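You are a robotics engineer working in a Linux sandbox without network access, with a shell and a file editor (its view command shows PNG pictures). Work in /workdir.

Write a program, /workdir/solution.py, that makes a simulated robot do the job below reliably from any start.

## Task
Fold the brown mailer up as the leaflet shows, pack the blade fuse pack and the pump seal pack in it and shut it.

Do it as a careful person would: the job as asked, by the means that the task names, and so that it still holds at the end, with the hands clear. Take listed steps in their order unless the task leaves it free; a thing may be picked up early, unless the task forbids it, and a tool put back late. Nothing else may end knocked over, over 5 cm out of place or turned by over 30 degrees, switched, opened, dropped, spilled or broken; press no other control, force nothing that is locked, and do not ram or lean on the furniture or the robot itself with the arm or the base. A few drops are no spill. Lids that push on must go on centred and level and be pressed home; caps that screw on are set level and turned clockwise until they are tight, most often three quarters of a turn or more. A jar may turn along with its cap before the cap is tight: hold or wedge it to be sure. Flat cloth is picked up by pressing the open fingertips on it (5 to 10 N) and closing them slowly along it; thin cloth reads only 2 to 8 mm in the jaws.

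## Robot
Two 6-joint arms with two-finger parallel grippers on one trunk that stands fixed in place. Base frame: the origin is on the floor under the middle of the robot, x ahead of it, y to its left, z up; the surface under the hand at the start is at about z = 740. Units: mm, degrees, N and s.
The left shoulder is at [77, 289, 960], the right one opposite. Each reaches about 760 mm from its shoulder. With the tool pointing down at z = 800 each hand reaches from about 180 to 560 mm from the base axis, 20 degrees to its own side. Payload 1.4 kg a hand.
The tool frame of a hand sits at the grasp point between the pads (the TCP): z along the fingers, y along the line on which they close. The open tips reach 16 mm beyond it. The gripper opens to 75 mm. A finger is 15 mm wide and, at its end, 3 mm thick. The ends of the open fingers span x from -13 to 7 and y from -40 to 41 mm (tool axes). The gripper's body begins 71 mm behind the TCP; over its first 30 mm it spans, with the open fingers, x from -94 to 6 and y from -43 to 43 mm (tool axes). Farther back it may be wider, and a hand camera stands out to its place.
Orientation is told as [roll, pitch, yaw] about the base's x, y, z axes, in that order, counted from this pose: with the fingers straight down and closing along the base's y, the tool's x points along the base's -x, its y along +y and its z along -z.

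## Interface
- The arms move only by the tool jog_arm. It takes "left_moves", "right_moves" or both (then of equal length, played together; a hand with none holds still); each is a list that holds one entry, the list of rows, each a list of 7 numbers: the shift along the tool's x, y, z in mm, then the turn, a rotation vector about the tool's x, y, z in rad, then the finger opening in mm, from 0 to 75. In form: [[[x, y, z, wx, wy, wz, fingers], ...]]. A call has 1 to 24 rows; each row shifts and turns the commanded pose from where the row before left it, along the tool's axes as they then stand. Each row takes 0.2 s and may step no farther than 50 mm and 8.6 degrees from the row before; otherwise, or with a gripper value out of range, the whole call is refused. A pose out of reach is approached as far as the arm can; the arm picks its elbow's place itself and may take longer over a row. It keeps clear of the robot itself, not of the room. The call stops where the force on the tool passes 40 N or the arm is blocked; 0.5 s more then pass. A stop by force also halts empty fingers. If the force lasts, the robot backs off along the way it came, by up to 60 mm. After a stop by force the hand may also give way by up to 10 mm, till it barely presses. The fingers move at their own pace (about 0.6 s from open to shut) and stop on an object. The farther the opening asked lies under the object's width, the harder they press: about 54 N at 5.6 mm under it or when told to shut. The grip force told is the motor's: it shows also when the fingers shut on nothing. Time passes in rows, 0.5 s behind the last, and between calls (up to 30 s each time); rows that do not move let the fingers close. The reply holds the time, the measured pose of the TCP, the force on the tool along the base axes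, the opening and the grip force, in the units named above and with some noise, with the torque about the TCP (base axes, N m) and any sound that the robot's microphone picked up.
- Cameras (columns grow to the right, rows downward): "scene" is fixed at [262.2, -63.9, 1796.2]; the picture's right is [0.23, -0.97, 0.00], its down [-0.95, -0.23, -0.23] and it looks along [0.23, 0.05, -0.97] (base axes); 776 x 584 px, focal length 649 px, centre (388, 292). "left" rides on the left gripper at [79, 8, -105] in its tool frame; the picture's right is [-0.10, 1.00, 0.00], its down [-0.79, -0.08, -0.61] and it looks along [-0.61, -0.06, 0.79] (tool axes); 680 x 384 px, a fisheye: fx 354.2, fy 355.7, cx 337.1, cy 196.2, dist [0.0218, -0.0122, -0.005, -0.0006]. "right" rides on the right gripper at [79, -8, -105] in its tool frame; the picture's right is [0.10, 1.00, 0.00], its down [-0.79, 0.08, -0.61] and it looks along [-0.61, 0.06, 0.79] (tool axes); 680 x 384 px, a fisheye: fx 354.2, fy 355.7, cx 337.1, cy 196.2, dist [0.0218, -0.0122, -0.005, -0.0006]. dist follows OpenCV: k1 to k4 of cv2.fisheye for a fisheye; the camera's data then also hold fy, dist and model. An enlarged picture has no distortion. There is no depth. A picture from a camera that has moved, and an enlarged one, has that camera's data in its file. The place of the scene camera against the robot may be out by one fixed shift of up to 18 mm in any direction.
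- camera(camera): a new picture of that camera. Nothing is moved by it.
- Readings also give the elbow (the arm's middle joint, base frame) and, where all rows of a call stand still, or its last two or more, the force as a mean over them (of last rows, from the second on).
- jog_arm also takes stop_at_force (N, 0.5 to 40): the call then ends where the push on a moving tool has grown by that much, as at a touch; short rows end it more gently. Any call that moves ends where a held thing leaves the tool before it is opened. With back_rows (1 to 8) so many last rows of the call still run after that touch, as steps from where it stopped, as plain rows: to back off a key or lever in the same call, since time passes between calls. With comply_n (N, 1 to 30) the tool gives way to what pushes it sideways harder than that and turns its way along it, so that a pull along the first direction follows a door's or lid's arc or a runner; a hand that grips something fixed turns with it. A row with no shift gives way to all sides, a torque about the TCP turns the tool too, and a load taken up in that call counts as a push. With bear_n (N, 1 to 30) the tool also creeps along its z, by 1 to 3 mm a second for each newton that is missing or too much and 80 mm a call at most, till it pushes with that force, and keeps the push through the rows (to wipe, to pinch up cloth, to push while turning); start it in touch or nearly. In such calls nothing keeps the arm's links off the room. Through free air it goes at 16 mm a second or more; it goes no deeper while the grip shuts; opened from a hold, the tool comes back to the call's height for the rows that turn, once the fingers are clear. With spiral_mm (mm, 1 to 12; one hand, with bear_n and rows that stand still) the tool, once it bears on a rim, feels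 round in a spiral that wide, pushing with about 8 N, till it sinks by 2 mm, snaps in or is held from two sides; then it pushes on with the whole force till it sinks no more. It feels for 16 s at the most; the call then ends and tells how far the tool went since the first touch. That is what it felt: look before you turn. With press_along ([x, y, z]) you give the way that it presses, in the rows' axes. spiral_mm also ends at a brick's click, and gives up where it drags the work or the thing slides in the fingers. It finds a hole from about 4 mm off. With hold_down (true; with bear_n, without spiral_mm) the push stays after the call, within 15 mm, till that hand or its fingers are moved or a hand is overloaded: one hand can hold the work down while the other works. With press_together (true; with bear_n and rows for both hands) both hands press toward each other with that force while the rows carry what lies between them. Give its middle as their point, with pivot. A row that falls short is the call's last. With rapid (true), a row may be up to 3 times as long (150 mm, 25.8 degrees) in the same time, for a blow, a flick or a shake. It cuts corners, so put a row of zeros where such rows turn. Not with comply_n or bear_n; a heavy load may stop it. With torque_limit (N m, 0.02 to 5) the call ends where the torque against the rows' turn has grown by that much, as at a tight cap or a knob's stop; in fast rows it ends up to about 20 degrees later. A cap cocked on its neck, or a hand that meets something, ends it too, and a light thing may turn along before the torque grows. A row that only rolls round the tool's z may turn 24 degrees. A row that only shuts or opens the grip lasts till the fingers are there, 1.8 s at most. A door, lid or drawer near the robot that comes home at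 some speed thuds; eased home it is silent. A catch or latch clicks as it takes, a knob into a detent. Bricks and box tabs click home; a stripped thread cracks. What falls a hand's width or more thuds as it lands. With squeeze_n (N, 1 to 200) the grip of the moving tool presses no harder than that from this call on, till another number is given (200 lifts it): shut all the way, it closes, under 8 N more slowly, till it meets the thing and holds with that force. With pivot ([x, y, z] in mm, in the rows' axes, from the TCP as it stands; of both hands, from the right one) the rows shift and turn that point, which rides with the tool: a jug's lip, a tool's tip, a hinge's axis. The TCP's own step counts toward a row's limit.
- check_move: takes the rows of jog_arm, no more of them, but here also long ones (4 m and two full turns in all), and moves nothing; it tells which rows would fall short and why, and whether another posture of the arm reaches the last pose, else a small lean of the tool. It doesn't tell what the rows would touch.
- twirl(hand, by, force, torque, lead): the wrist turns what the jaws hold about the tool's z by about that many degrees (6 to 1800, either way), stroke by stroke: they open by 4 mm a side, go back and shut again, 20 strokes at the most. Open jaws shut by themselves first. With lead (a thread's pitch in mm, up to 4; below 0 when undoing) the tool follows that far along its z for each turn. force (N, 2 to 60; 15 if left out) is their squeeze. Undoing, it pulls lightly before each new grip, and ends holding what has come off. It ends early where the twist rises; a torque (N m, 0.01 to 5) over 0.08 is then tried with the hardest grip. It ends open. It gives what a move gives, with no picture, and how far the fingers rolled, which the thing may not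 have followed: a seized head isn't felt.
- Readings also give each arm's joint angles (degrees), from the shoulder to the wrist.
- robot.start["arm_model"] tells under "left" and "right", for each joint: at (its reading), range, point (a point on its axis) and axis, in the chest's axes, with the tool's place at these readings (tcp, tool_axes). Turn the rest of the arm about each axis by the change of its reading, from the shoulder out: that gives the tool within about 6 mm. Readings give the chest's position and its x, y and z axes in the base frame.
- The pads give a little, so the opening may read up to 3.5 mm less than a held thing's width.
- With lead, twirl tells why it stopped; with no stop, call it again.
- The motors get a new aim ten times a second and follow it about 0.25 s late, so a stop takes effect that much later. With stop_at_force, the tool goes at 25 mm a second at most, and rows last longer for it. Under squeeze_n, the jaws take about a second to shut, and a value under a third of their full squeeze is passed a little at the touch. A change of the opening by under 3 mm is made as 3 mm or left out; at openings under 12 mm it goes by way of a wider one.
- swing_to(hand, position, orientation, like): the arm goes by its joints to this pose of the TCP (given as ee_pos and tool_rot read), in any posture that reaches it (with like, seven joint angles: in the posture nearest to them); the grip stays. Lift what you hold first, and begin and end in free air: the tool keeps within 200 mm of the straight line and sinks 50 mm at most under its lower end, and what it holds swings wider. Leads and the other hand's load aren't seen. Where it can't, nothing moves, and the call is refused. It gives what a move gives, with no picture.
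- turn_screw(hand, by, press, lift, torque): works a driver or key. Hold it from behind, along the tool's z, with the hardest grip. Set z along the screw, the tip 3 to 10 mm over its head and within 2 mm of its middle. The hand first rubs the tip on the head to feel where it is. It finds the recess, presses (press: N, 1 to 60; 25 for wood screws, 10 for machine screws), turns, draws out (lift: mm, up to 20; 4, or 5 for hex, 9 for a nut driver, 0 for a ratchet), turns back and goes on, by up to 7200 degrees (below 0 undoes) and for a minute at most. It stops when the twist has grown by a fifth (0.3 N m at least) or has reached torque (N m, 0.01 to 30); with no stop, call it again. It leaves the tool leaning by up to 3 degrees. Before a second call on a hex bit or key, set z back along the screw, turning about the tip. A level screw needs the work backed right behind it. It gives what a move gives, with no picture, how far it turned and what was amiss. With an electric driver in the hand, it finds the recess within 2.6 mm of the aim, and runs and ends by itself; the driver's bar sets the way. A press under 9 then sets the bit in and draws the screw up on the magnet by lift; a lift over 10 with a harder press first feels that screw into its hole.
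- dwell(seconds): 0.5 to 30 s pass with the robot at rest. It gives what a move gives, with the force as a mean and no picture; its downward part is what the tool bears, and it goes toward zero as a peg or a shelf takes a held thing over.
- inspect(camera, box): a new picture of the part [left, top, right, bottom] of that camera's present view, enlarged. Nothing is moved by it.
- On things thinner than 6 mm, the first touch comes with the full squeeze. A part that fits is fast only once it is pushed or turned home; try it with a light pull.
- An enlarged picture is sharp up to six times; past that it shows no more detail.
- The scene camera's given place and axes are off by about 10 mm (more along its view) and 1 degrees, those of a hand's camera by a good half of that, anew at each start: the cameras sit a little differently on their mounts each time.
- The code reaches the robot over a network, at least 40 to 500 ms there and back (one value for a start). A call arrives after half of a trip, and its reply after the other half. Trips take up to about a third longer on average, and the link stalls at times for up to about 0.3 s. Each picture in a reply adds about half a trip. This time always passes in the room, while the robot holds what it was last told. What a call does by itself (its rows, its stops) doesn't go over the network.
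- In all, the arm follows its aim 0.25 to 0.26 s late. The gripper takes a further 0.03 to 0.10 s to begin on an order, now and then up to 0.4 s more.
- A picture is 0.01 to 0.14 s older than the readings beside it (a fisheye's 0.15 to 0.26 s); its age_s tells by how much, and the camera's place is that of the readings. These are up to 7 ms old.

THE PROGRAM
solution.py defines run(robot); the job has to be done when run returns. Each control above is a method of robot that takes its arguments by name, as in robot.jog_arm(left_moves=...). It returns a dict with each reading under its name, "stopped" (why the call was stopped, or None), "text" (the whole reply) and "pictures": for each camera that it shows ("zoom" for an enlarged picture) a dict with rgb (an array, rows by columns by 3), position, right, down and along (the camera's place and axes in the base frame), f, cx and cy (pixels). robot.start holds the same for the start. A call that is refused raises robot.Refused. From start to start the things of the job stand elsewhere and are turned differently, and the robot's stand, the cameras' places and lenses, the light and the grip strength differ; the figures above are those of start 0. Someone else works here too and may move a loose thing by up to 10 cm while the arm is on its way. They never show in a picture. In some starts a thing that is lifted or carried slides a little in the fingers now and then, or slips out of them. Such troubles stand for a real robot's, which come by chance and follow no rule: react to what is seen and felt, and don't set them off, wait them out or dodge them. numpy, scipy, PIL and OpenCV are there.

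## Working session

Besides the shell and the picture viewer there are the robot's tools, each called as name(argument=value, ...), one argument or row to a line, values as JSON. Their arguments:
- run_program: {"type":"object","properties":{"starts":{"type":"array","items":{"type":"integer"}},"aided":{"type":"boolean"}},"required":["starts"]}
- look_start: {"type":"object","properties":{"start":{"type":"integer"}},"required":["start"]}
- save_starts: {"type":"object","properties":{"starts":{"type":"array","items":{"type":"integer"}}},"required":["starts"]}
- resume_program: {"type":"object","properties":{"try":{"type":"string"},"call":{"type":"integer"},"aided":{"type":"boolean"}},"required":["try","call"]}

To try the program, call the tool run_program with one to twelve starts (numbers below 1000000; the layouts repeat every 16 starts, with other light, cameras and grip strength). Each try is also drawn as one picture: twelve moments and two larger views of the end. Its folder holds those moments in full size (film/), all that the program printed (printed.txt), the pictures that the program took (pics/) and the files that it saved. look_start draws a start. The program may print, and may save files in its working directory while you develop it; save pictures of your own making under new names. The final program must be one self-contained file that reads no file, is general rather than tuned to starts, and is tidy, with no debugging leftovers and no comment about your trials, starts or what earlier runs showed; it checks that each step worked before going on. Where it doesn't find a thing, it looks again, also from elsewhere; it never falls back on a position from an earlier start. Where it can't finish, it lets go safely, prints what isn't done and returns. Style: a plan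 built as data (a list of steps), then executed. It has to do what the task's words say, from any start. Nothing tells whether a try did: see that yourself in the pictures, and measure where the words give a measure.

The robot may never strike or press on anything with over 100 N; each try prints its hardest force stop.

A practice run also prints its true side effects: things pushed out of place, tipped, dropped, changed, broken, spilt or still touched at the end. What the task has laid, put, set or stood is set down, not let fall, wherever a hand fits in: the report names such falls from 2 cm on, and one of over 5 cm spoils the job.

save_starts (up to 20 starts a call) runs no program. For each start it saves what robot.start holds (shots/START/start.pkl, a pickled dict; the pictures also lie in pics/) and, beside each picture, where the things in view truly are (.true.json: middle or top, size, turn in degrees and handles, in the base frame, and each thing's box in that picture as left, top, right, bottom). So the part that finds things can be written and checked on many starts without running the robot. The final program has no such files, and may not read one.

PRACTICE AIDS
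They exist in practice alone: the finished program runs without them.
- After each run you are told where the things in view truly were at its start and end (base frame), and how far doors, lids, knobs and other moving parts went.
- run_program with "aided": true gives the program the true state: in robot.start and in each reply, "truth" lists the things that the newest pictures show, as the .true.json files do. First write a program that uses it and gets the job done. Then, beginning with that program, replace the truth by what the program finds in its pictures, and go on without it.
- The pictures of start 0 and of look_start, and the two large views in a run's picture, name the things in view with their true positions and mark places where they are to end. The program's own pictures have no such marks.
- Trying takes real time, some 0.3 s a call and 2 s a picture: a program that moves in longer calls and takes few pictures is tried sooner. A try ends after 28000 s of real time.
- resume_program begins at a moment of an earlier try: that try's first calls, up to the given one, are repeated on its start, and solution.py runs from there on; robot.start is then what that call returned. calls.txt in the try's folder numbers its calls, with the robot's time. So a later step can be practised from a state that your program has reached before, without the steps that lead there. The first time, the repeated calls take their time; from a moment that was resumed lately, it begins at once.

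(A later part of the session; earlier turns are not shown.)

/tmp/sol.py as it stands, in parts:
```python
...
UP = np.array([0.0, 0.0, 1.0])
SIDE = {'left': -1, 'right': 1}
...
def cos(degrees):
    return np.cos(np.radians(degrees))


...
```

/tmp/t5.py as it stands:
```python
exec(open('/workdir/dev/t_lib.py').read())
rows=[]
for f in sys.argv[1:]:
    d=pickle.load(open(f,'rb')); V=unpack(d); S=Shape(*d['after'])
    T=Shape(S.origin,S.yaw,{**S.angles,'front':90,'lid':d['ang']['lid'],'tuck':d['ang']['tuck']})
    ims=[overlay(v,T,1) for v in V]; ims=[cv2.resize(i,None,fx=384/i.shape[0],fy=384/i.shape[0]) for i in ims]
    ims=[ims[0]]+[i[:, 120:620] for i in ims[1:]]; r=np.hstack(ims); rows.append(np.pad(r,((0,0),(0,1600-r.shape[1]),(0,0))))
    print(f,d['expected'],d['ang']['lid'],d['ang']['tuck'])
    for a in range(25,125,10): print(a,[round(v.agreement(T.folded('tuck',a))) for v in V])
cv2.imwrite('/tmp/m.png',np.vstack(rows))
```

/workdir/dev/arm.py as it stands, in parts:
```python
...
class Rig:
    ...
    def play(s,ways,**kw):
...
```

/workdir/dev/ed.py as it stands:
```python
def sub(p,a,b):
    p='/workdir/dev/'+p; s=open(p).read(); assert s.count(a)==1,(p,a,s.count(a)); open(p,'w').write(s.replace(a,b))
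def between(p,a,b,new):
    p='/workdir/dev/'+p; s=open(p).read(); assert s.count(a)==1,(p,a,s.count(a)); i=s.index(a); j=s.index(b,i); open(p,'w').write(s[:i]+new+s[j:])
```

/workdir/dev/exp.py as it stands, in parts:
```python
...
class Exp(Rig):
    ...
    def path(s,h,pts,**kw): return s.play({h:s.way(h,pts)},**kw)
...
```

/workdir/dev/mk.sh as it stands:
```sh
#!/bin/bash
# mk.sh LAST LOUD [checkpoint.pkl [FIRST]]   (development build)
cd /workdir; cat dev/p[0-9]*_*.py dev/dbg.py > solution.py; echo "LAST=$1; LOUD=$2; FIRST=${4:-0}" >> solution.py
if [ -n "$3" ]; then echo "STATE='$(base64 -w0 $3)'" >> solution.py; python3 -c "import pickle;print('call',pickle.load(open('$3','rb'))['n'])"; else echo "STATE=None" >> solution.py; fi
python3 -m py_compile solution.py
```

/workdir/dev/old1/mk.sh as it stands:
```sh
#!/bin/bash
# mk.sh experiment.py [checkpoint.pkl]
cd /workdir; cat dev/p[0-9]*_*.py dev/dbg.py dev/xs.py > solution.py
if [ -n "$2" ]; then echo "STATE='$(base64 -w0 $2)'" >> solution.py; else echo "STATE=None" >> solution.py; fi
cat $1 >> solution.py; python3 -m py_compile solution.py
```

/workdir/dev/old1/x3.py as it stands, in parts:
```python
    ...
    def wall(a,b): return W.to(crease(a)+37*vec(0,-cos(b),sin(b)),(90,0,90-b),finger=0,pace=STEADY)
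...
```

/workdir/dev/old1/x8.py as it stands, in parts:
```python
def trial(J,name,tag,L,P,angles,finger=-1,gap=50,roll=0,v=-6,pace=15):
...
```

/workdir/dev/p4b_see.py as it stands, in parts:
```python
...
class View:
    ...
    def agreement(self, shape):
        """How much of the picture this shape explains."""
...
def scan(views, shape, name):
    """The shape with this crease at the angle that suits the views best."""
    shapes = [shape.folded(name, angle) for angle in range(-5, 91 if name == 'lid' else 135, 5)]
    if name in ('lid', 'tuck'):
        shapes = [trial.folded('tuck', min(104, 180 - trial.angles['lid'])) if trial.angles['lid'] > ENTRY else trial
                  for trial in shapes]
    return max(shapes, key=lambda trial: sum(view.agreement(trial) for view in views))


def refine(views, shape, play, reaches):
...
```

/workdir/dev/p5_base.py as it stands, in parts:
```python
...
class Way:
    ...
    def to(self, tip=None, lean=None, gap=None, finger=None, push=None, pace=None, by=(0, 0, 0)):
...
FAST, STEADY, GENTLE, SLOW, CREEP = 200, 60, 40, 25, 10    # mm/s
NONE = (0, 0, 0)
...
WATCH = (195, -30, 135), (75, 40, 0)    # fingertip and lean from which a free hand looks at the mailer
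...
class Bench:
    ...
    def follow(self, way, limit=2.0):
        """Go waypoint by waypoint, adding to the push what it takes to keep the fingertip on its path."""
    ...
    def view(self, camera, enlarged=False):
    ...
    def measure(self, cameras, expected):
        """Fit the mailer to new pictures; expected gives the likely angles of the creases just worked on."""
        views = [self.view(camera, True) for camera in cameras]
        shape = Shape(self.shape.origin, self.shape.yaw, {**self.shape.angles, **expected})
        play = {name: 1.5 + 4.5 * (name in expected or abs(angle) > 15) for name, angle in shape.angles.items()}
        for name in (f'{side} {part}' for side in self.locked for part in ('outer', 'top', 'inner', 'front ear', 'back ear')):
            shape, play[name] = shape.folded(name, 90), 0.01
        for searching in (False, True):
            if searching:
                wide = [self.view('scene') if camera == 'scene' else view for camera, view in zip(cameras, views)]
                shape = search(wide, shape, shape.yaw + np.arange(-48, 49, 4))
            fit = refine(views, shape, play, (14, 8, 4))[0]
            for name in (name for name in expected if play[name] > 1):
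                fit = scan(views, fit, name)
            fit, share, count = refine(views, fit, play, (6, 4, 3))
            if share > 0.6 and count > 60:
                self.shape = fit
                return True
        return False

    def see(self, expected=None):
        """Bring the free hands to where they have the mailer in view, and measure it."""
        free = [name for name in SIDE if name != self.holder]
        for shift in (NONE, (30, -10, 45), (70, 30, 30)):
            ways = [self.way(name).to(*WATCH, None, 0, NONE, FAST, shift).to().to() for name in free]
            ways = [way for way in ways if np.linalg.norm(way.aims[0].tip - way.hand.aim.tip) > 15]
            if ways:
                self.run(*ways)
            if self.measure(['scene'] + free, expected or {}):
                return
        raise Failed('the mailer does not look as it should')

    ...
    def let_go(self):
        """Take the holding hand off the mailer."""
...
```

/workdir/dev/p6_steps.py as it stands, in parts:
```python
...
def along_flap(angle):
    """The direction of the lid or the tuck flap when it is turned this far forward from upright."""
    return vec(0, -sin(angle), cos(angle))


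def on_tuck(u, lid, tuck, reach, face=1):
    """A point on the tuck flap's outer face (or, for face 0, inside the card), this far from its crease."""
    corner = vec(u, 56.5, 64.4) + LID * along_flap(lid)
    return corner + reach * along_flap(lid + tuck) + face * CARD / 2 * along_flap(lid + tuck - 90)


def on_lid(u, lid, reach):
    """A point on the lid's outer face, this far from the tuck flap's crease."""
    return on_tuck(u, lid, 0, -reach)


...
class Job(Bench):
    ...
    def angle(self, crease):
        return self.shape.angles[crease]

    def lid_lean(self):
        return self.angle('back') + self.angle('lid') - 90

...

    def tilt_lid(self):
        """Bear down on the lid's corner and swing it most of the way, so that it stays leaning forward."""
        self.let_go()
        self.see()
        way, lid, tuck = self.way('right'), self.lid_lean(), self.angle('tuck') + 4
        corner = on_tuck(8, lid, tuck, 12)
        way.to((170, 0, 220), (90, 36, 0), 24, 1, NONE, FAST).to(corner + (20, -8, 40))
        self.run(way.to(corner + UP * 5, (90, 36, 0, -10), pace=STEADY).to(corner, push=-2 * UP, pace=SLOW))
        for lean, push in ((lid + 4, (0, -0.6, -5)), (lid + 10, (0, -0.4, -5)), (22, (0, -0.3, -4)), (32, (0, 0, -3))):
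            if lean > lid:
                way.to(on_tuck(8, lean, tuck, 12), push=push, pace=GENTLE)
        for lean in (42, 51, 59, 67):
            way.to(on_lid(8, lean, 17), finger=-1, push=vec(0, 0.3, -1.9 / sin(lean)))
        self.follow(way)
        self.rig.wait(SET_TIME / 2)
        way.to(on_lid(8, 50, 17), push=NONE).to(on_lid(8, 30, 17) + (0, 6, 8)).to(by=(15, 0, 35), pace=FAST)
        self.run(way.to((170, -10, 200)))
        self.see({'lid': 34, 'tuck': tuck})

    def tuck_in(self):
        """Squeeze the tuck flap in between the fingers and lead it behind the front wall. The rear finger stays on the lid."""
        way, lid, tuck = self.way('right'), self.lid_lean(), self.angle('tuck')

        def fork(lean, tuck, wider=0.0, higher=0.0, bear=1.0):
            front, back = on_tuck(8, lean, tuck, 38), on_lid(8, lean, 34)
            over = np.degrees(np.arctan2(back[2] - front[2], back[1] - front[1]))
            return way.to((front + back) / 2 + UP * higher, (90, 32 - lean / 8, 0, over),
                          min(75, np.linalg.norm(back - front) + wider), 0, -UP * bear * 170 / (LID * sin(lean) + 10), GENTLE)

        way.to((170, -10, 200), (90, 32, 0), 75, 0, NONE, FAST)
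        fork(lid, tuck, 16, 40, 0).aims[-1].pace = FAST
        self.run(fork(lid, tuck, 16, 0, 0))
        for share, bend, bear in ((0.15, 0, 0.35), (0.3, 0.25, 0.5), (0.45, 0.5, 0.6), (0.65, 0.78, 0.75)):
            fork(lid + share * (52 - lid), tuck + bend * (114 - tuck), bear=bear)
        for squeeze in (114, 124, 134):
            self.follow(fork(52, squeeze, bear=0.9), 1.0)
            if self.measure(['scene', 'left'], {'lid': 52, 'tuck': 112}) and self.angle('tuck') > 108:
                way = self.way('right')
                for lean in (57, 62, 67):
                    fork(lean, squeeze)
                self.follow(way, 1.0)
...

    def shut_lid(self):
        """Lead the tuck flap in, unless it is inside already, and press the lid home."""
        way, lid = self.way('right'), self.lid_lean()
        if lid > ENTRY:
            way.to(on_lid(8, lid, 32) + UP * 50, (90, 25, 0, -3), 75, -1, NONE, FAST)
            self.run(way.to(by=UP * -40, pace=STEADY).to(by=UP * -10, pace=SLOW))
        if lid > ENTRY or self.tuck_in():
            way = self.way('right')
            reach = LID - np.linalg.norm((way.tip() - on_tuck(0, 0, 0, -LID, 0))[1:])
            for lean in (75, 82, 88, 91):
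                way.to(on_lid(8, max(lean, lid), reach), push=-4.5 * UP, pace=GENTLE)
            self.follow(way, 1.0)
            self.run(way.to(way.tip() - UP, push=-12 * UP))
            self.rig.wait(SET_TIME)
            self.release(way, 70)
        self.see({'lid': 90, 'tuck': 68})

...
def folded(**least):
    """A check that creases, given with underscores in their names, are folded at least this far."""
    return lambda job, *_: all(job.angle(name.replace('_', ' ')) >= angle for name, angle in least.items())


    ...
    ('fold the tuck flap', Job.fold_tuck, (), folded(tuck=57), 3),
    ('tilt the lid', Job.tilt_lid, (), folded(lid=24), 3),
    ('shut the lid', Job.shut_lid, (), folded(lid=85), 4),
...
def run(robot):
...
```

View /tmp/m.png

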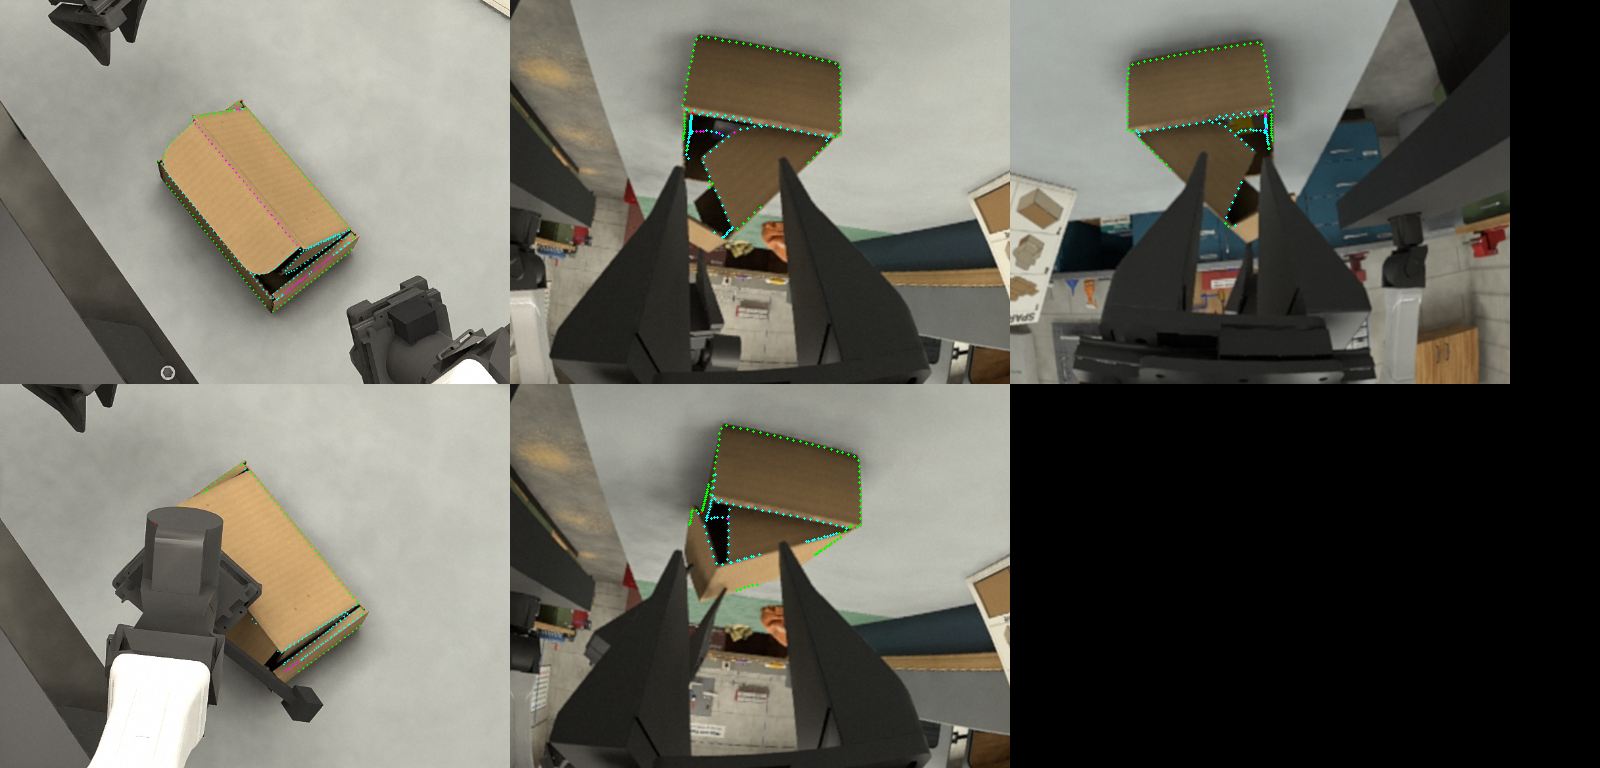

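```bash
cd /workdir; cat > /tmp/e1.py <<'E'
import sys; sys.path.insert(0,'/workdir/dev')
from ed import *
between('p6_steps.py', "    def tilt_lid(self):", "    def shut_lid(self):", '''    def tilt_lid(self):
        """Bear down on the lid's corner and swing it half way, so that it stays leaning a little forward."""
        self.let_go()
        self.see()
        way, lid, tuck = self.way('right'), self.lid_lean(), self.angle('tuck')
        corner = on_tuck(8, lid, tuck, 12)
        way.to((170, 0, 220), (90, 36, 0), 24, 1, NONE, FAST).to(corner + (20, -8, 40))
        self.run(way.to(corner + UP * 5, (90, 36, 0, -10), pace=STEADY).to(corner, push=-2 * UP, pace=SLOW))
        for lean, push in ((lid + 4, (0, -0.4, -4.5)), (lid + 10, (0, 0, -5)), (22, (0, 0, -4.2)), (32, (0, 0, -3.2))):
            if lean > lid:
                way.to(on_tuck(8, lean, tuck + 12, 12), push=push, pace=GENTLE)
        self.follow(way.to(on_lid(8, 41, 17), finger=-1, push=(0, 0.6, -2.8)), 1.2)
        way.to(on_lid(8, 22, 17) + (0, 5, 6), push=NONE).to(by=(15, 0, 35), pace=FAST)
        self.run(way.to((170, -10, 220)))
        self.see({'lid': 22, 'tuck': tuck})

    def tuck_in(self):
        """Press the tuck flap in with the front finger, close the rear one on the lid, and lower both till the flap
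        is behind the front wall. The rear finger stays on the lid."""
        way, lid, start = self.way('right'), self.lid_lean(), self.angle('tuck')

        def fork(lean, tuck, bear, wider=0.0, higher=0.0):
            front, over = on_tuck(8, lean, tuck, 39), max(-8, lean + tuck / 2 - 90)
            gap = (on_lid(8, lean, 0) - front) @ along_flap(lean - 90) / cos(lean - over)
            return way.to(front + UP * higher, (90, 32 - lean / 8, 0, over), gap + wider, 1, -UP * bear, GENTLE)

        fork(lid, start, 0, 16, 45).aims[-1].pace = FAST
        self.run(fork(lid, start, 0, 16, 4).to())
        for more, share, bear, wider in ((2, 0.1, 0.4, 14), (5, 0.4, 1, 7), (7, 0.7, 1.6, 2), (9, 1, 2, 0)):
            fork(min(lid + more, 46), start + share * (114 - start), bear, wider)
        for squeeze in (114, 124, 134):
            fork(max(lid, 39), squeeze, 2)
            self.follow(fork(46, squeeze, 2), 1.2)
            if self.measure(['scene', 'left'], {'lid': 46, 'tuck': 112}) and self.angle('tuck') > 108:
                way = self.way('right')
                for lean in (52, 57, 62, 67):
                    fork(lean, squeeze, 1.8)
                self.follow(way, 1.2)
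                for lean, over, gap in ((69, 15, 48), (73, -3, 60), (76, -3, 75)):
                    way.to(on_lid(8, lean, 35), (90, 25, 0, over), gap, -1, (0, -0.5, -3))
                return self.run(way)
        fork(38, 95, 1, 4)
        fork(30, start, 0, 16, 4)
        self.run(fork(30, start, 0, 16, 45).to((170, -10, 220), pace=FAST))
        return False

''')
sub('p6_steps.py', "for lean in (75, 82, 88, 91):", "for lean in (82, 88, 91):")
sub('p6_steps.py', "folded(lid=24), 3)", "folded(lid=16), 3)")
sub('p4b_see.py', """    return max(shapes, key=lambda trial: sum(view.agreement(trial) for view in views))
""", """    return max(shapes, key=lambda trial: sum(view.agreement(trial) for view in views)
               - 0.06 * abs(trial.angles[name] - shape.angles[name]))
""")
sub('p5_base.py', """        for name in (f'{side} {part}' for side in self.locked for part in ('outer', 'top', 'inner', 'front ear', 'back ear')):
            shape, play[name] = shape.folded(name, 90), 0.01
""", """        fixed = [f'{side} {part}' for side in self.locked for part in ('outer', 'top', 'inner', 'front ear', 'back ear')]
        for name in fixed + ['front', 'back'] * (len(self.locked) == 2):
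            shape, play[name] = shape.folded(name, 90), 0.01
""")
sub('p5_base.py', """        free = [name for name in SIDE if name != self.holder]
        for shift in (NONE, (30, -10, 45), (70, 30, 30)):
            ways = [self.way(name).to(*WATCH, None, 0, NONE, FAST, shift).to().to() for name in free]
""", """        free, expected = [name for name in SIDE if name != self.holder], expected or {}
        above_lid = UP * 85 * ({**self.shape.angles, **expected}['tuck'] > 30)
        for shift in (NONE, (30, -10, 45), (70, 30, 30)):
            ways = [self.way(name).to(*WATCH, None, 0, NONE, FAST, above_lid + shift).to().to() for name in free]
""")
sub('p5_base.py', "self.measure(['scene'] + free, expected or {})", "self.measure(['scene'] + free, expected)")
E
python3 /tmp/e1.py; dev/mk.sh 99 0 runs/074_start12/ck_30.pkl; python3 dev/fake.py 12 2>&1 | tail -30
```

```text
call 607
  !! let_go:1004 left body vs tuck 7 wp0
  !! tilt_lid:1533 right body vs tuck 8 wp0
  !! tuck_in:1554 right body vs tuck 9 wp0
  !! tuck_in:1562 right body vs lid 8 wp2
  !! tuck_in:1562 right body vs tuck 8 wp2
  !! shut_lid:1579 right body vs lid 1 wp0
  !! shut_lid:1579 right body vs tuck 3 wp0
  !! shut_lid:1579 right body vs lid -1 wp0
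  !! shut_lid:1579 right body vs tuck 2 wp0
  !! shut_lid:1579 right body vs lid -1 wp0
  !! shut_lid:1579 right body vs tuck 1 wp0
  !! shut_lid:1580 right body vs lid -1 wp0
  !! shut_lid:1580 right body vs tuck 1 wp0
  !! release:969 right body vs lid -1 wp0
  !! release:969 right body vs tuck 1 wp0
steps 30 31 DONE t=69
```

resume_program(
  try="074_start12",
  call=607,
  aided=true,
)

```text
start 12: the program ran to its end; ended at 1200 s after 43 calls; force stops 0; side effects: none; picture: runs/075_start12/film.png
truly, at the start (base frame, mm): brown mailer middle [423.0, -52.0, 741.0], turned -79.0 degrees; blade fuse pack middle [403.0, 315.0, 749.0], turned -10.0 degrees; brown mailer inside top [427.0, -51.0, 743.0], turned -79.0 degrees; pump seal pack middle [416.0, -358.0, 749.0], turned -89.0 degrees; brown mailer right front ear middle [360.0, -186.0, 741.0], turned to -0.0 degrees (shut 90.0, open 0.0); brown mailer left front ear middle [316.0, 50.0, 741.0], turned to -0.0 degrees (shut 90.0, open 0.0); brown mailer left wall top middle [393.0, 110.0, 741.0], turned to 0.0 degrees (shut 90.0, open 0.0); brown mailer left outer wall middle [399.0, 76.0, 741.0], turned to -0.0 degrees (shut 90.0, open 0.0); brown mailer left inner wall middle [386.0, 144.0, 741.0], turned to 0.0 degrees (shut 90.0, open 0.0); brown mailer right outer wall middle [447.0, -180.0, 741.0], turned to -0.0 degrees (shut 90.0, open 0.0); brown mailer right wall top middle [454.0, -214.0, 741.0], turned to 0.0 degrees (shut 90.0, open 0.0); brown mailer front wall middle [337.0, -68.0, 741.0], turned to 0.0 degrees (shut 90.0, open 0.0); brown mailer right inner wall middle [460.0, -248.0, 741.0], turned to 0.0 degrees (shut 90.0, open 0.0); brown mailer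 left back ear middle [486.0, 82.0, 741.0], turned to 0.0 degrees (shut 90.0, open 0.0); brown mailer right back ear middle [531.0, -154.0, 741.0], turned to 0.0 degrees (shut 90.0, open 0.0); brown mailer back wall middle [510.0, -35.0, 741.0], turned to -0.0 degrees (shut 90.0, open 0.0)
truly, at the end (base frame, mm): brown mailer middle [380.0, -11.0, 741.0], turned -88.0 degrees; brown mailer right wall top middle [382.0, -107.0, 805.0], turned to 83.7 degrees (shut 90.0, open 0.0); brown mailer right front ear middle [351.0, -107.0, 772.0], turned to 89.5 degrees (shut 90.0, open 0.0); brown mailer right outer wall middle [383.0, -110.0, 773.0], turned to 89.6 degrees (shut 90.0, open 0.0); brown mailer right inner wall middle [382.0, -103.0, 774.0], turned to 95.6 degrees (shut 90.0, open 0.0); brown mailer right lid wing middle [383.0, -97.0, 779.0], turned to 94.0 degrees (shut 90.0, open 0.0); brown mailer left wall top middle [377.0, 84.0, 804.0], turned to 92.4 degrees (shut 90.0, open 0.0); brown mailer left front ear middle [346.0, 83.0, 772.0], turned to 89.5 degrees (shut 90.0, open 0.0); brown mailer left outer wall middle [377.0, 87.0, 773.0], turned to 89.6 degrees (shut 90.0, open 0.0); brown mailer left inner wall middle [378.0, 80.0, 773.0], turned to 87.0 degrees (shut 90.0, open 0.0); brown mailer left lid wing middle [379.0, 74.0, 779.0], turned to 94.4 degrees (shut 90.0, open 0.0); brown mailer front wall middle [323.0, -13.0, 773.0], turned to 89.2 degrees (shut 90.0, open 0.0)
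truly, parts that move: brown mailer right front ear turns from 90 (shut) to 0 (open) degrees: -0 at the start, -0 to 89.5 on the way, 89.5 at the end; brown mailer left front ear turns from 90 (shut) to 0 (open) degrees: -0 at the start, -0 to 89.5 on the way, 89.5 at the end; brown mailer left wall top turns from 90 (shut) to 0 (open) degrees: 0 at the start, 0 to 92.4 on the way, 92.4 at the end; brown mailer left outer wall turns from 90 (shut) to 0 (open) degrees: -0 at the start, -0 to 89.6 on the way, 89.6 at the end; brown mailer left inner wall turns from 90 (shut) to 0 (open) degrees: 0 at the start, 0 to 87 on the way, 87 at the end; brown mailer right outer wall turns from 90 (shut) to 0 (open) degrees: -0 at the start, -0 to 89.6 on the way, 89.6 at the end; brown mailer right wall top turns from 90 (shut) to 0 (open) degrees: 0 at the start, 0 to 83.7 on the way, 83.7 at the end; brown mailer front wall turns from 90 (shut) to 0 (open) degrees: 0 at the start, 0 to 90.5 on the way, 89.2 at the end
steps 30 31 DONE t=1200
```

```bash
cd /workdir; cat runs/075_start12/log.txt | cut -c1-200
```

```text
30 tilt the lid call 607 t=1125
      .608 let_go l[53 -57 45] e[-2 2 2] p[-0 0 0] g3 | eFR=90 eFL=90 tL=92 oL=90 iL=87 oR=90 tR=84 F=90 iR=96 eBL=90 eBR=90 B=89 wL=94 lid=7 tk=72 wR=94 | 383 -9 -87
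      .610 let_go l[172 -64 130] e[2 6 0] p[-0 0 0] g36 |  | 383 -9 -87
      .611 see l[194 -29 218] e[-1 1 -2] p[-0 0 0] g36 r[196 -31 225] e[1 -1 5] p[0 0 0] g44 |  | 383 -9 -87
   #614 387,-10,-88 d4,-1,-1 q0.82/268 F=90 B=90 lid=5 tk=77(72) eFL=90 eBL=90 wL=96 oL=90 tL=90(92) iL=90(87) eFR=90 eBR=90 wR=91(94) oR=90 tR=90(84) iR=90(96)
      .615 tilt_lid r[8 36 181] e[0 0 5] p[0 0 -2] g24 | tk=74 | 383 -9 -87
      .616 tilt_lid r[8 21 174] e[-0 -6 2] p[-0 -0.4 -4.5] g24 | lid=14 tk=91 | 383 -9 -87
      .617 tilt_lid r[7 14 171] e[-1 -2 2] p[0  0.6 -5.2] g24 | lid=16 tk=94 | 383 -9 -87
      .618 tilt_lid r[7  4 166] e[-1 0 3] p[0.1 0.8 -4.6] g24 | B=91 lid=21 | 383 -9 -87
      .619 tilt_lid r[8 -14 153] e[-0 -2 1] p[0.1 0.7 -3.9] g24 | lid=33 | 383 -9 -87
      .620 tilt_lid r[8 -4 136] e[0 -1 1] p[0.2 1.5 -3.6] g24 | lid=43 | 383 -9 -87
      .621 tilt_lid r[173 -8 220] e[3 2 0] p[0 0 0] g24 | lid=20 tk=72 | 383 -9 -87
      .622 see r[196 -27 221] e[1 3 1] p[0 0 0] g24 |  | 383 -9 -87
   #625 386,-10,-88 d3,-1,-1 q0.77/232 lid=21 tk=74 wL=89(94) tR=90(84) iR=90(96)
31 shut the lid call 625 t=1147
      .626 tuck_in r[6 -23 169] e[-2 -3 -0] p[0 0 0] g60 | tk=74 | 383 -9 -87
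      .627 tuck_in r[6 -25 159] e[-2 -0 -0] p[0  0 -0.4] g60 | tk=86 | 383 -9 -87
      .628 tuck_in r[6 -30 147] e[-2 -3 -0] p[0.1 0 -1 ] g56 | lid=26 tk=92 | 384 -9 -87
      .629 tuck_in r[7 -27 138] e[-1 -2 -0] p[0.3 0.4 -1.5] g51 | lid=30 tk=103 | 384 -9 -87
      .630 tuck_in r[7 -24 131] e[-1 -2 2] p[0.4 0.5 -1.9] g43 | lid=33 tk=115 | 383 -9 -87
      .631 tuck_in r[8 -31 118] e[-0 0 3] p[0.5 0.7 -2.1] g43 | lid=39 tk=116 | 383 -9 -87
      .632 tuck_in r[7 -37 107] e[-1 -1 3] p[0.6 0.7 -2.3] g44 | lid=46 | 383 -9 -87
   #634 384,-10,-88 d1,-1,-1 q0.74/80 lid=48 tk=114(116) tR=90(84) iR=90(96)
      .635 tuck_in r[7 -40 97] e[-1 0 3] p[0  0 -1.8] g44 | lid=52 | 383 -9 -87
      .636 tuck_in r[7 -43 88] e[-1 0 2] p[0.1 -0 -2.1] g44 | lid=58 | 383 -9 -87
      .637 tuck_in r[7 -46 76] e[-1 -2 -1] p[0.2 -0 -2.3] g44 | lid=65 tk=113 | 383 -9 -87
      .638 tuck_in r[7 -47 67] e[-1 -2 -1] p[0.3 0.1 -2.2] g44 | lid=71 | 383 -9 -87
      .639 tuck_in r[7 -2 87] e[-1 14 3] p[-0 -0.5 -3 ] g75 | lid=74 tk=102 | 382 -10 -88
      .640 shut_lid r[8 -5 68] e[0 -1 -6] p[0  0 -4.5] g75 | lid=91 tk=88 | 380 -11 -88
      .641 shut_lid r[8 -6 68] e[0 -0 0] p[-0 0 -4] g75 |  | 380 -11 -88
      .642 shut_lid r[8 -6 68] e[0 -1 3] p[-0  0.1 -4 ] g74 |  | 380 -11 -88
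      .643 shut_lid r[8 -6 69] e[-0 1 2] p[0  0 -12] g75 |  | 380 -11 -88
      .645 release r[4  2 147] e[-4 8 8] p[0 0 0] g75 |  | 380 -11 -88
      .646 see r[199 -28 220] e[4 2 -0] p[0 0 0] g75 |  | 380 -11 -88
   #649 382,-12,-89 d2,-1,-1 q0.77/253 lid=89(91) tk=89 tR=90(84) iR=90(96)
      .650 park l[443 -95 183] e[-1 -2 -2] p[-0 0 0] g36 r[414 -112 183] e[-2 -2 -2] p[0 0 0] g75 |  | 380 -11 -88
```

View /workdir/runs/075_start12/film.png

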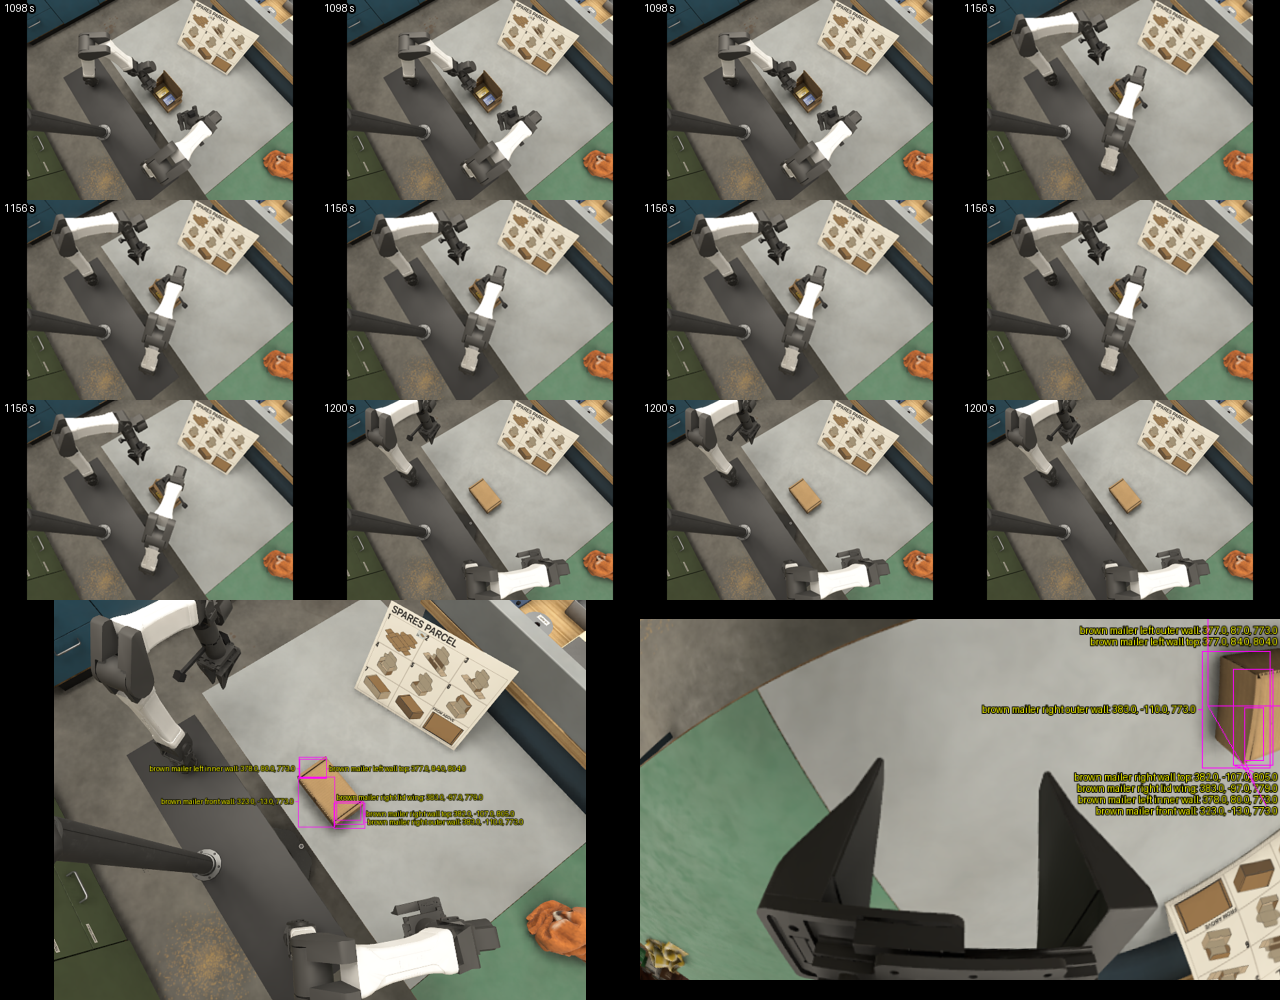

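```bash
cd /workdir; ls runs/075_start12/ runs/075_start12/film; tail -20 runs/075_start12/calls.txt | cut -c1-200; python3 /tmp/t5.py runs/075_start12/see_0634.pkl runs/075_start12/see_0649.pkl; cp /tmp/m.png /tmp/m2.png; git -C /workdir status 2>/dev/null | head -2; mkdir -p bak; cp -r dev bak/dev_075
```

```text
runs/075_start12/:
calls.txt
ck_30.pkl
ck_31.pkl
film
film.png
log.txt
pics
printed.txt
see_0614.pkl
see_0625.pkl
see_0634.pkl
see_0649.pkl
solution.py

runs/075_start12/film:
00_1098s.png
01_1098s.png
02_1098s.png
03_1156s.png
04_1156s.png
05_1156s.png
06_1156s.png
07_1156s.png
08_1156s.png
09_1200s.png
10_1200s.png
11_1200s.png
631 1157.2 s jog_arm
632 1158.3 s jog_arm
633 1158.3 s inspect
634 1158.7 s camera
635 1160.7 s jog_arm
636 1161.7 s jog_arm
637 1162.7 s jog_arm
638 1163.7 s jog_arm
639 1165.9 s jog_arm
640 1166.9 s jog_arm
641 1167.8 s jog_arm
642 1168.5 s jog_arm
643 1169.8 s jog_arm
644 1190.3 s dwell
645 1192.4 s jog_arm
646 1194.6 s jog_arm
647 1194.7 s inspect
648 1195.0 s camera
649 1195.2 s camera
650 1200.4 s jog_arm
runs/075_start12/see_0634.pkl {'lid': 46, 'tuck': 112} 46.5 116.0
25 [-2, 116]
35 [2, 122]
45 [4, 118]
55 [5, 115]
65 [7, 115]
75 [9, 120]
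85 [10, 120]
95 [11, 124]
105 [10, 146]
115 [10, 161]
runs/075_start12/see_0649.pkl {'lid': 90, 'tuck': 68} 91.2 88.4
25 [74, 7, -5]
35 [96, 39, 13]
45 [105, 52, 24]
55 [113, 63, 35]
65 [142, 66, 46]
75 [158, 81, 79]
85 [223, 109, 92]
95 [222, 109, 92]
105 [222, 108, 92]
115 [222, 108, 91]
```

```bash
cd /workdir; for d in runs/062_* runs/07*; do echo $d $(stat -c '%y' $d/ck_*.pkl | sort | head -1 | cut -c12-19) $(stat -c '%y' $d/film.png | cut -c12-19) $(tail -1 $d/calls.txt); done; nproc; cat dev/tm.py; grep -v '^      \.\|!!' runs/062_start12/log.txt | cut -c1-160
```

```text
runs/062_start12 23:51:16 00:00:00 384 738.7 s camera
runs/062_start3 23:51:16 00:00:00 220 404.1 s jog_arm
runs/062_start9 23:51:16 00:00:00 81 136.3 s camera
runs/070_start12 00:56:44 00:00:00 614 1056.1 s camera
runs/071_start12 01:13:11 00:00:00 646 1251.3 s camera
runs/072_start3 01:42:06 00:00:00 390 835.7 s camera
runs/073_start12 02:30:15 00:00:00 682 1307.8 s jog_arm
runs/074_start12 02:49:59 00:00:00 708 1259.4 s camera
runs/075_start12 03:01:23 00:00:00 650 1200.4 s jog_arm
2
import sys,os,re,glob
for r in sys.argv[1:]:
    L=open(r+'/log.txt').read().split('\n'); st=[(int(m[1]),int(m[3]),int(m[4]),m[2]) for l in L for m in [re.match(r'(\d+) (.*) call (\d+) t=(\d+)',l)] if m]
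    calls=open(r+'/calls.txt').read().split('\n')
    for a,b in zip(st,st[1:]):
        dt=os.path.getmtime(f'{r}/ck_{b[0]:02d}.pkl')-os.path.getmtime(f'{r}/ck_{a[0]:02d}.pkl')
        cs=[c for c in calls if c.split() and c.split()[0].rstrip(':').isdigit() and a[1]<int(c.split()[0].rstrip(':'))<=b[1]]
        pics=sum('camera' in c or 'inspect' in c for c in cs)
        print(f'{a[0]:2d} {a[3][:26]:26} real {dt:4.0f} sim {b[2]-a[2]:4d} calls {b[1]-a[1]:3d} pics {pics:2d}  ratio {dt/max(1,b[2]-a[2]):.1f}')
0 find the blank call 0 t=0
   cal [7, 8] 0.56
   #41 426,-53,-80 d3,-1,-1 q0.94/572
1 clear the blade fuse pack away call 44 t=71
2 clear the pump seal pack away call 61 t=98
3 slide the blank to the middle call 62 t=98
   #74 379,-8,-80 d4,-0,-1 q0.83/607
   #85 376,-5,-84 d5,-1,-0 q0.85/612 eFR=-4(0)
   #96 371,-3,-87 d5,-1,0 q0.85/612
   #107 371,-3,-87 d5,-1,-0 q0.84/608
4 calibrate the arms there call 107 t=161
   cal [8, 8] 0.56
   #149 369,-2,-87 d3,0,-0 q0.91/533 B=-4 oL=-4(-0) eBR=-5(0)
5 square the blank call 149 t=234
6 lift the front and back walls call 149 t=234
   #154 370,-1,-87 d4,1,-0 q0.91/398
   #189 367,-5,-88 d4,-1,-1 q0.77/533 F=64 B=47
7 fold the back wall up call 189 t=322
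   #193 369,-9,-88 d3,-0,0 q0.89/398 eBR=0
   #200 369,-9,-88 d3,-0,-0 q0.87/275 B=84 eBL=-4(-1) eFR=0
8 fold the front wall up call 200 t=366
   #207 369,-9,-88 d3,-0,0 q0.92/278 F=86 lid=5
9 fold the right back ear in call 207 t=402
   #224 369,-10,-88 d3,-1,0 q0.91/309 B=72 eBR=90
10 fold the right front ear in call 224 t=448
   #241 369,-10,-88 d3,-1,0 q0.92/329 F=78 eFR=87
11 straighten the back wall call 241 t=490
   #251 369,-9,-88 d3,-0,0 q0.92/284 B=83
12 straighten the front wall call 251 t=505
   #259 369,-9,-88 d3,-0,0 q0.93/286 F=86
13 fold the left back ear in call 259 t=515
   #264 369,-10,-88 d3,-1,0 q0.88/391
   #268 370,-9,-88 d3,-2,-1 q0.94/290
   #285 370,-9,-88 d3,-2,-1 q0.93/321 B=72 eBL=85
14 fold the left front ear in call 285 t=570
   #302 371,-8,-88 d4,-1,-1 q0.92/324 F=78 eFL=90(92)
15 straighten the back wall call 302 t=612
   #311 370,-9,-88 d3,-2,-1 q0.94/306 B=82
16 straighten the front wall call 311 t=626
   #319 370,-9,-88 d3,-2,-1 q0.92/293 F=86
17 lift the right side call 319 t=636
   #324 370,-8,-88 d3,-1,-1 q0.90/391
   #328 374,-12,-88 d3,-1,-1 q0.93/238
   #348 374,-12,-88 d3,-1,-1 q0.88/243 oR=22
18 roll the right side wall in call 348 t=684
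  >>#365 stopped in row 6 (right hand): the held thing left the tool; the commanded pose is now the measured one
   #374 BAD 374,-12,-88 d120,167,-79 tilt11 q0.00/0 oR=22(90) tR=3(69) iR=3(111)
   #379 BAD 374,-12,-88 d124,197,-79 tilt10 q0.00/0 oR=22(90) tR=3(69) iR=3(111)
   #384 BAD 374,-12,-88 d85,229,-76 tilt11 q0.00/0 oR=22(90) tR=3(69) iR=3(111)
FAILED 18 roll the right side wall in call 384: the mailer does not look as it should | ['oR=22(90) tR=3(69) iR=3(111)', 'oR=22(90) tR=3(69) iR=3(111)', 'oR=22(
```

```bash
cd /workdir; for s in 12 3 9; do echo start $s; python3 dev/tm.py runs/062_start$s; ls -l --time-style=full-iso runs/062_start$s/log.txt | cut -c30-70; done; python3 dev/tm.py runs/072_start3;  python3 dev/tm.py runs/071_start12
```

```text
start 12
 0 find the blank             real   77 sim   71 calls  44 pics 25  ratio 1.1
 1 clear the blade fuse pack  real   23 sim   27 calls  17 pics  4  ratio 0.9
 2 clear the pump seal pack a real    1 sim    0 calls   1 pics  1  ratio 0.9
 3 slide the blank to the mid real   95 sim   63 calls  45 pics 12  ratio 1.5
 4 calibrate the arms there   real   77 sim   73 calls  42 pics 23  ratio 1.1
 5 square the blank           real    0 sim    0 calls   0 pics  0  ratio 0.0
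 6 lift the front and back wa real  137 sim   88 calls  40 pics  5  ratio 1.6
 7 fold the back wall up      real   59 sim   44 calls  11 pics  4  ratio 1.3
 8 fold the front wall up     real   49 sim   36 calls   7 pics  2  ratio 1.4
 9 fold the right back ear in real   70 sim   46 calls  17 pics  2  ratio 1.5
10 fold the right front ear i real   63 sim   42 calls  17 pics  2  ratio 1.5
11 straighten the back wall   real   21 sim   15 calls  10 pics  2  ratio 1.4
12 straighten the front wall  real   16 sim   10 calls   8 pics  2  ratio 1.6
13 fold the left back ear in  real   85 sim   55 calls  26 pics  7  ratio 1.5
14 fold the left front ear in real   58 sim   42 calls  17 pics  2  ratio 1.4
15 straighten the back wall   real   20 sim   14 calls   9 pics  2  ratio 1.4
16 straighten the front wall  real   15 sim   10 calls   8 pics  2  ratio 1.5
17 lift the right side        real   67 sim   48 calls  29 pics  7  ratio 1.4
7 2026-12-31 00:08:41.771786209 +0000 run
start 3
 0 find the blank             real   79 sim   77 calls  43 pics 24  ratio 1.0
 1 clear the blade fuse pack  real    1 sim    0 calls   1 pics  1  ratio 1.1
 2 clear the pump seal pack a real    1 sim    0 calls   1 pics  1  ratio 0.9
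 3 slide the blank to the mid real  121 sim   97 calls  56 pics 15  ratio 1.2
 4 calibrate the arms there   real   82 sim   82 calls  42 pics 23  ratio 1.0
 5 square the blank           real    0 sim    0 calls   0 pics  0  ratio 0.0
9 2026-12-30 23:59:22.408779474 +0000 run
start 9
 0 find the blank             real   76 sim   69 calls  43 pics 24  ratio 1.1
 1 clear the blade fuse pack  real   24 sim   28 calls  17 pics  4  ratio 0.9
 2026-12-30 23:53:30.047292111 +0000 runs
 0 find the blank             real   99 sim   78 calls  43 pics 24  ratio 1.3
 1 clear the blade fuse pack  real    1 sim    0 calls   1 pics  1  ratio 1.5
 2 clear the pump seal pack a real    1 sim    0 calls   1 pics  1  ratio 1.3
 3 slide the blank to the mid real  101 sim   62 calls  31 pics  9  ratio 1.6
 4 calibrate the arms there   real   99 sim   84 calls  42 pics 23  ratio 1.2
 5 square the blank           real    0 sim    0 calls   0 pics  0  ratio 0.0
 6 lift the front and back wa real  171 sim   96 calls  40 pics  5  ratio 1.8
 7 fold the back wall up      real   83 sim   47 calls  11 pics  4  ratio 1.8
 8 fold the front wall up     real   69 sim   38 calls   7 pics  2  ratio 1.8
 9 fold the right back ear in real   98 sim   49 calls  18 pics  3  ratio 2.0
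10 fold the right front ear i real   85 sim   47 calls  17 pics  2  ratio 1.8
11 straighten the back wall   real   28 sim   16 calls   9 pics  2  ratio 1.7
12 straighten the front wall  real   22 sim   12 calls   8 pics  2  ratio 1.8
13 fold the left back ear in  real  107 sim   60 calls  26 pics  7  ratio 1.8
14 fold the left front ear in real   79 sim   45 calls  17 pics  2  ratio 1.8
15 straighten the back wall   real   30 sim   17 calls  10 pics  2  ratio 1.8
16 straighten the front wall  real   20 sim   12 calls   8 pics  2  ratio 1.7
17 lift the right side        real  151 sim   55 calls  30 pics  7  ratio 2.7
18 roll the right side wall i real  138 sim   55 calls  33 pics  3  ratio 2.5
19 lock the right side wall   real   20 sim   15 calls   7 pics  3  ratio 1.4
18 roll the right side wall i real  159 sim   64 calls  45 pics  8  ratio 2.5
19 lock the right side wall   real   19 sim   13 calls   7 pics  3  ratio 1.4
20 lift the left side         real  138 sim   46 calls  25 pics  4  ratio 3.0
21 roll the left side wall in real  135 sim   53 calls  35 pics  3  ratio 2.5
22 lock the left side wall    real   18 sim   13 calls   7 pics  3  ratio 1.4
23 pack the blade fuse pack   real   56 sim   38 calls  30 pics 13  ratio 1.5
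24 pack the pump seal pack    real   60 sim   42 calls  30 pics 13  ratio 1.4
25 crease the left wing       real  105 sim   31 calls  15 pics  4  ratio 3.4
26 fold the left wing         real  125 sim   38 calls  14 pics  2  ratio 3.3
27 crease the right wing      real  123 sim   37 calls  22 pics  7  ratio 3.3
28 fold the right wing        real  127 sim   37 calls  14 pics  2  ratio 3.4
29 crease the tuck flap       real  108 sim   29 calls  10 pics  2  ratio 3.7
```

```bash
cd /workdir; dev/mk.sh 99 0; python3 dev/fake.py 7 2>&1 | tail -1; df -h . | tail -1; du -sh runs
```

```text
steps 0 1 3+ 4 6 7 8 9 10 13 14 17 18 19 20 21 22 23 24 25 26 27 28 29 30 31 DONE t=885
/dev/vda        252G  2.8G   79G   4% /
1.3G	runs
```

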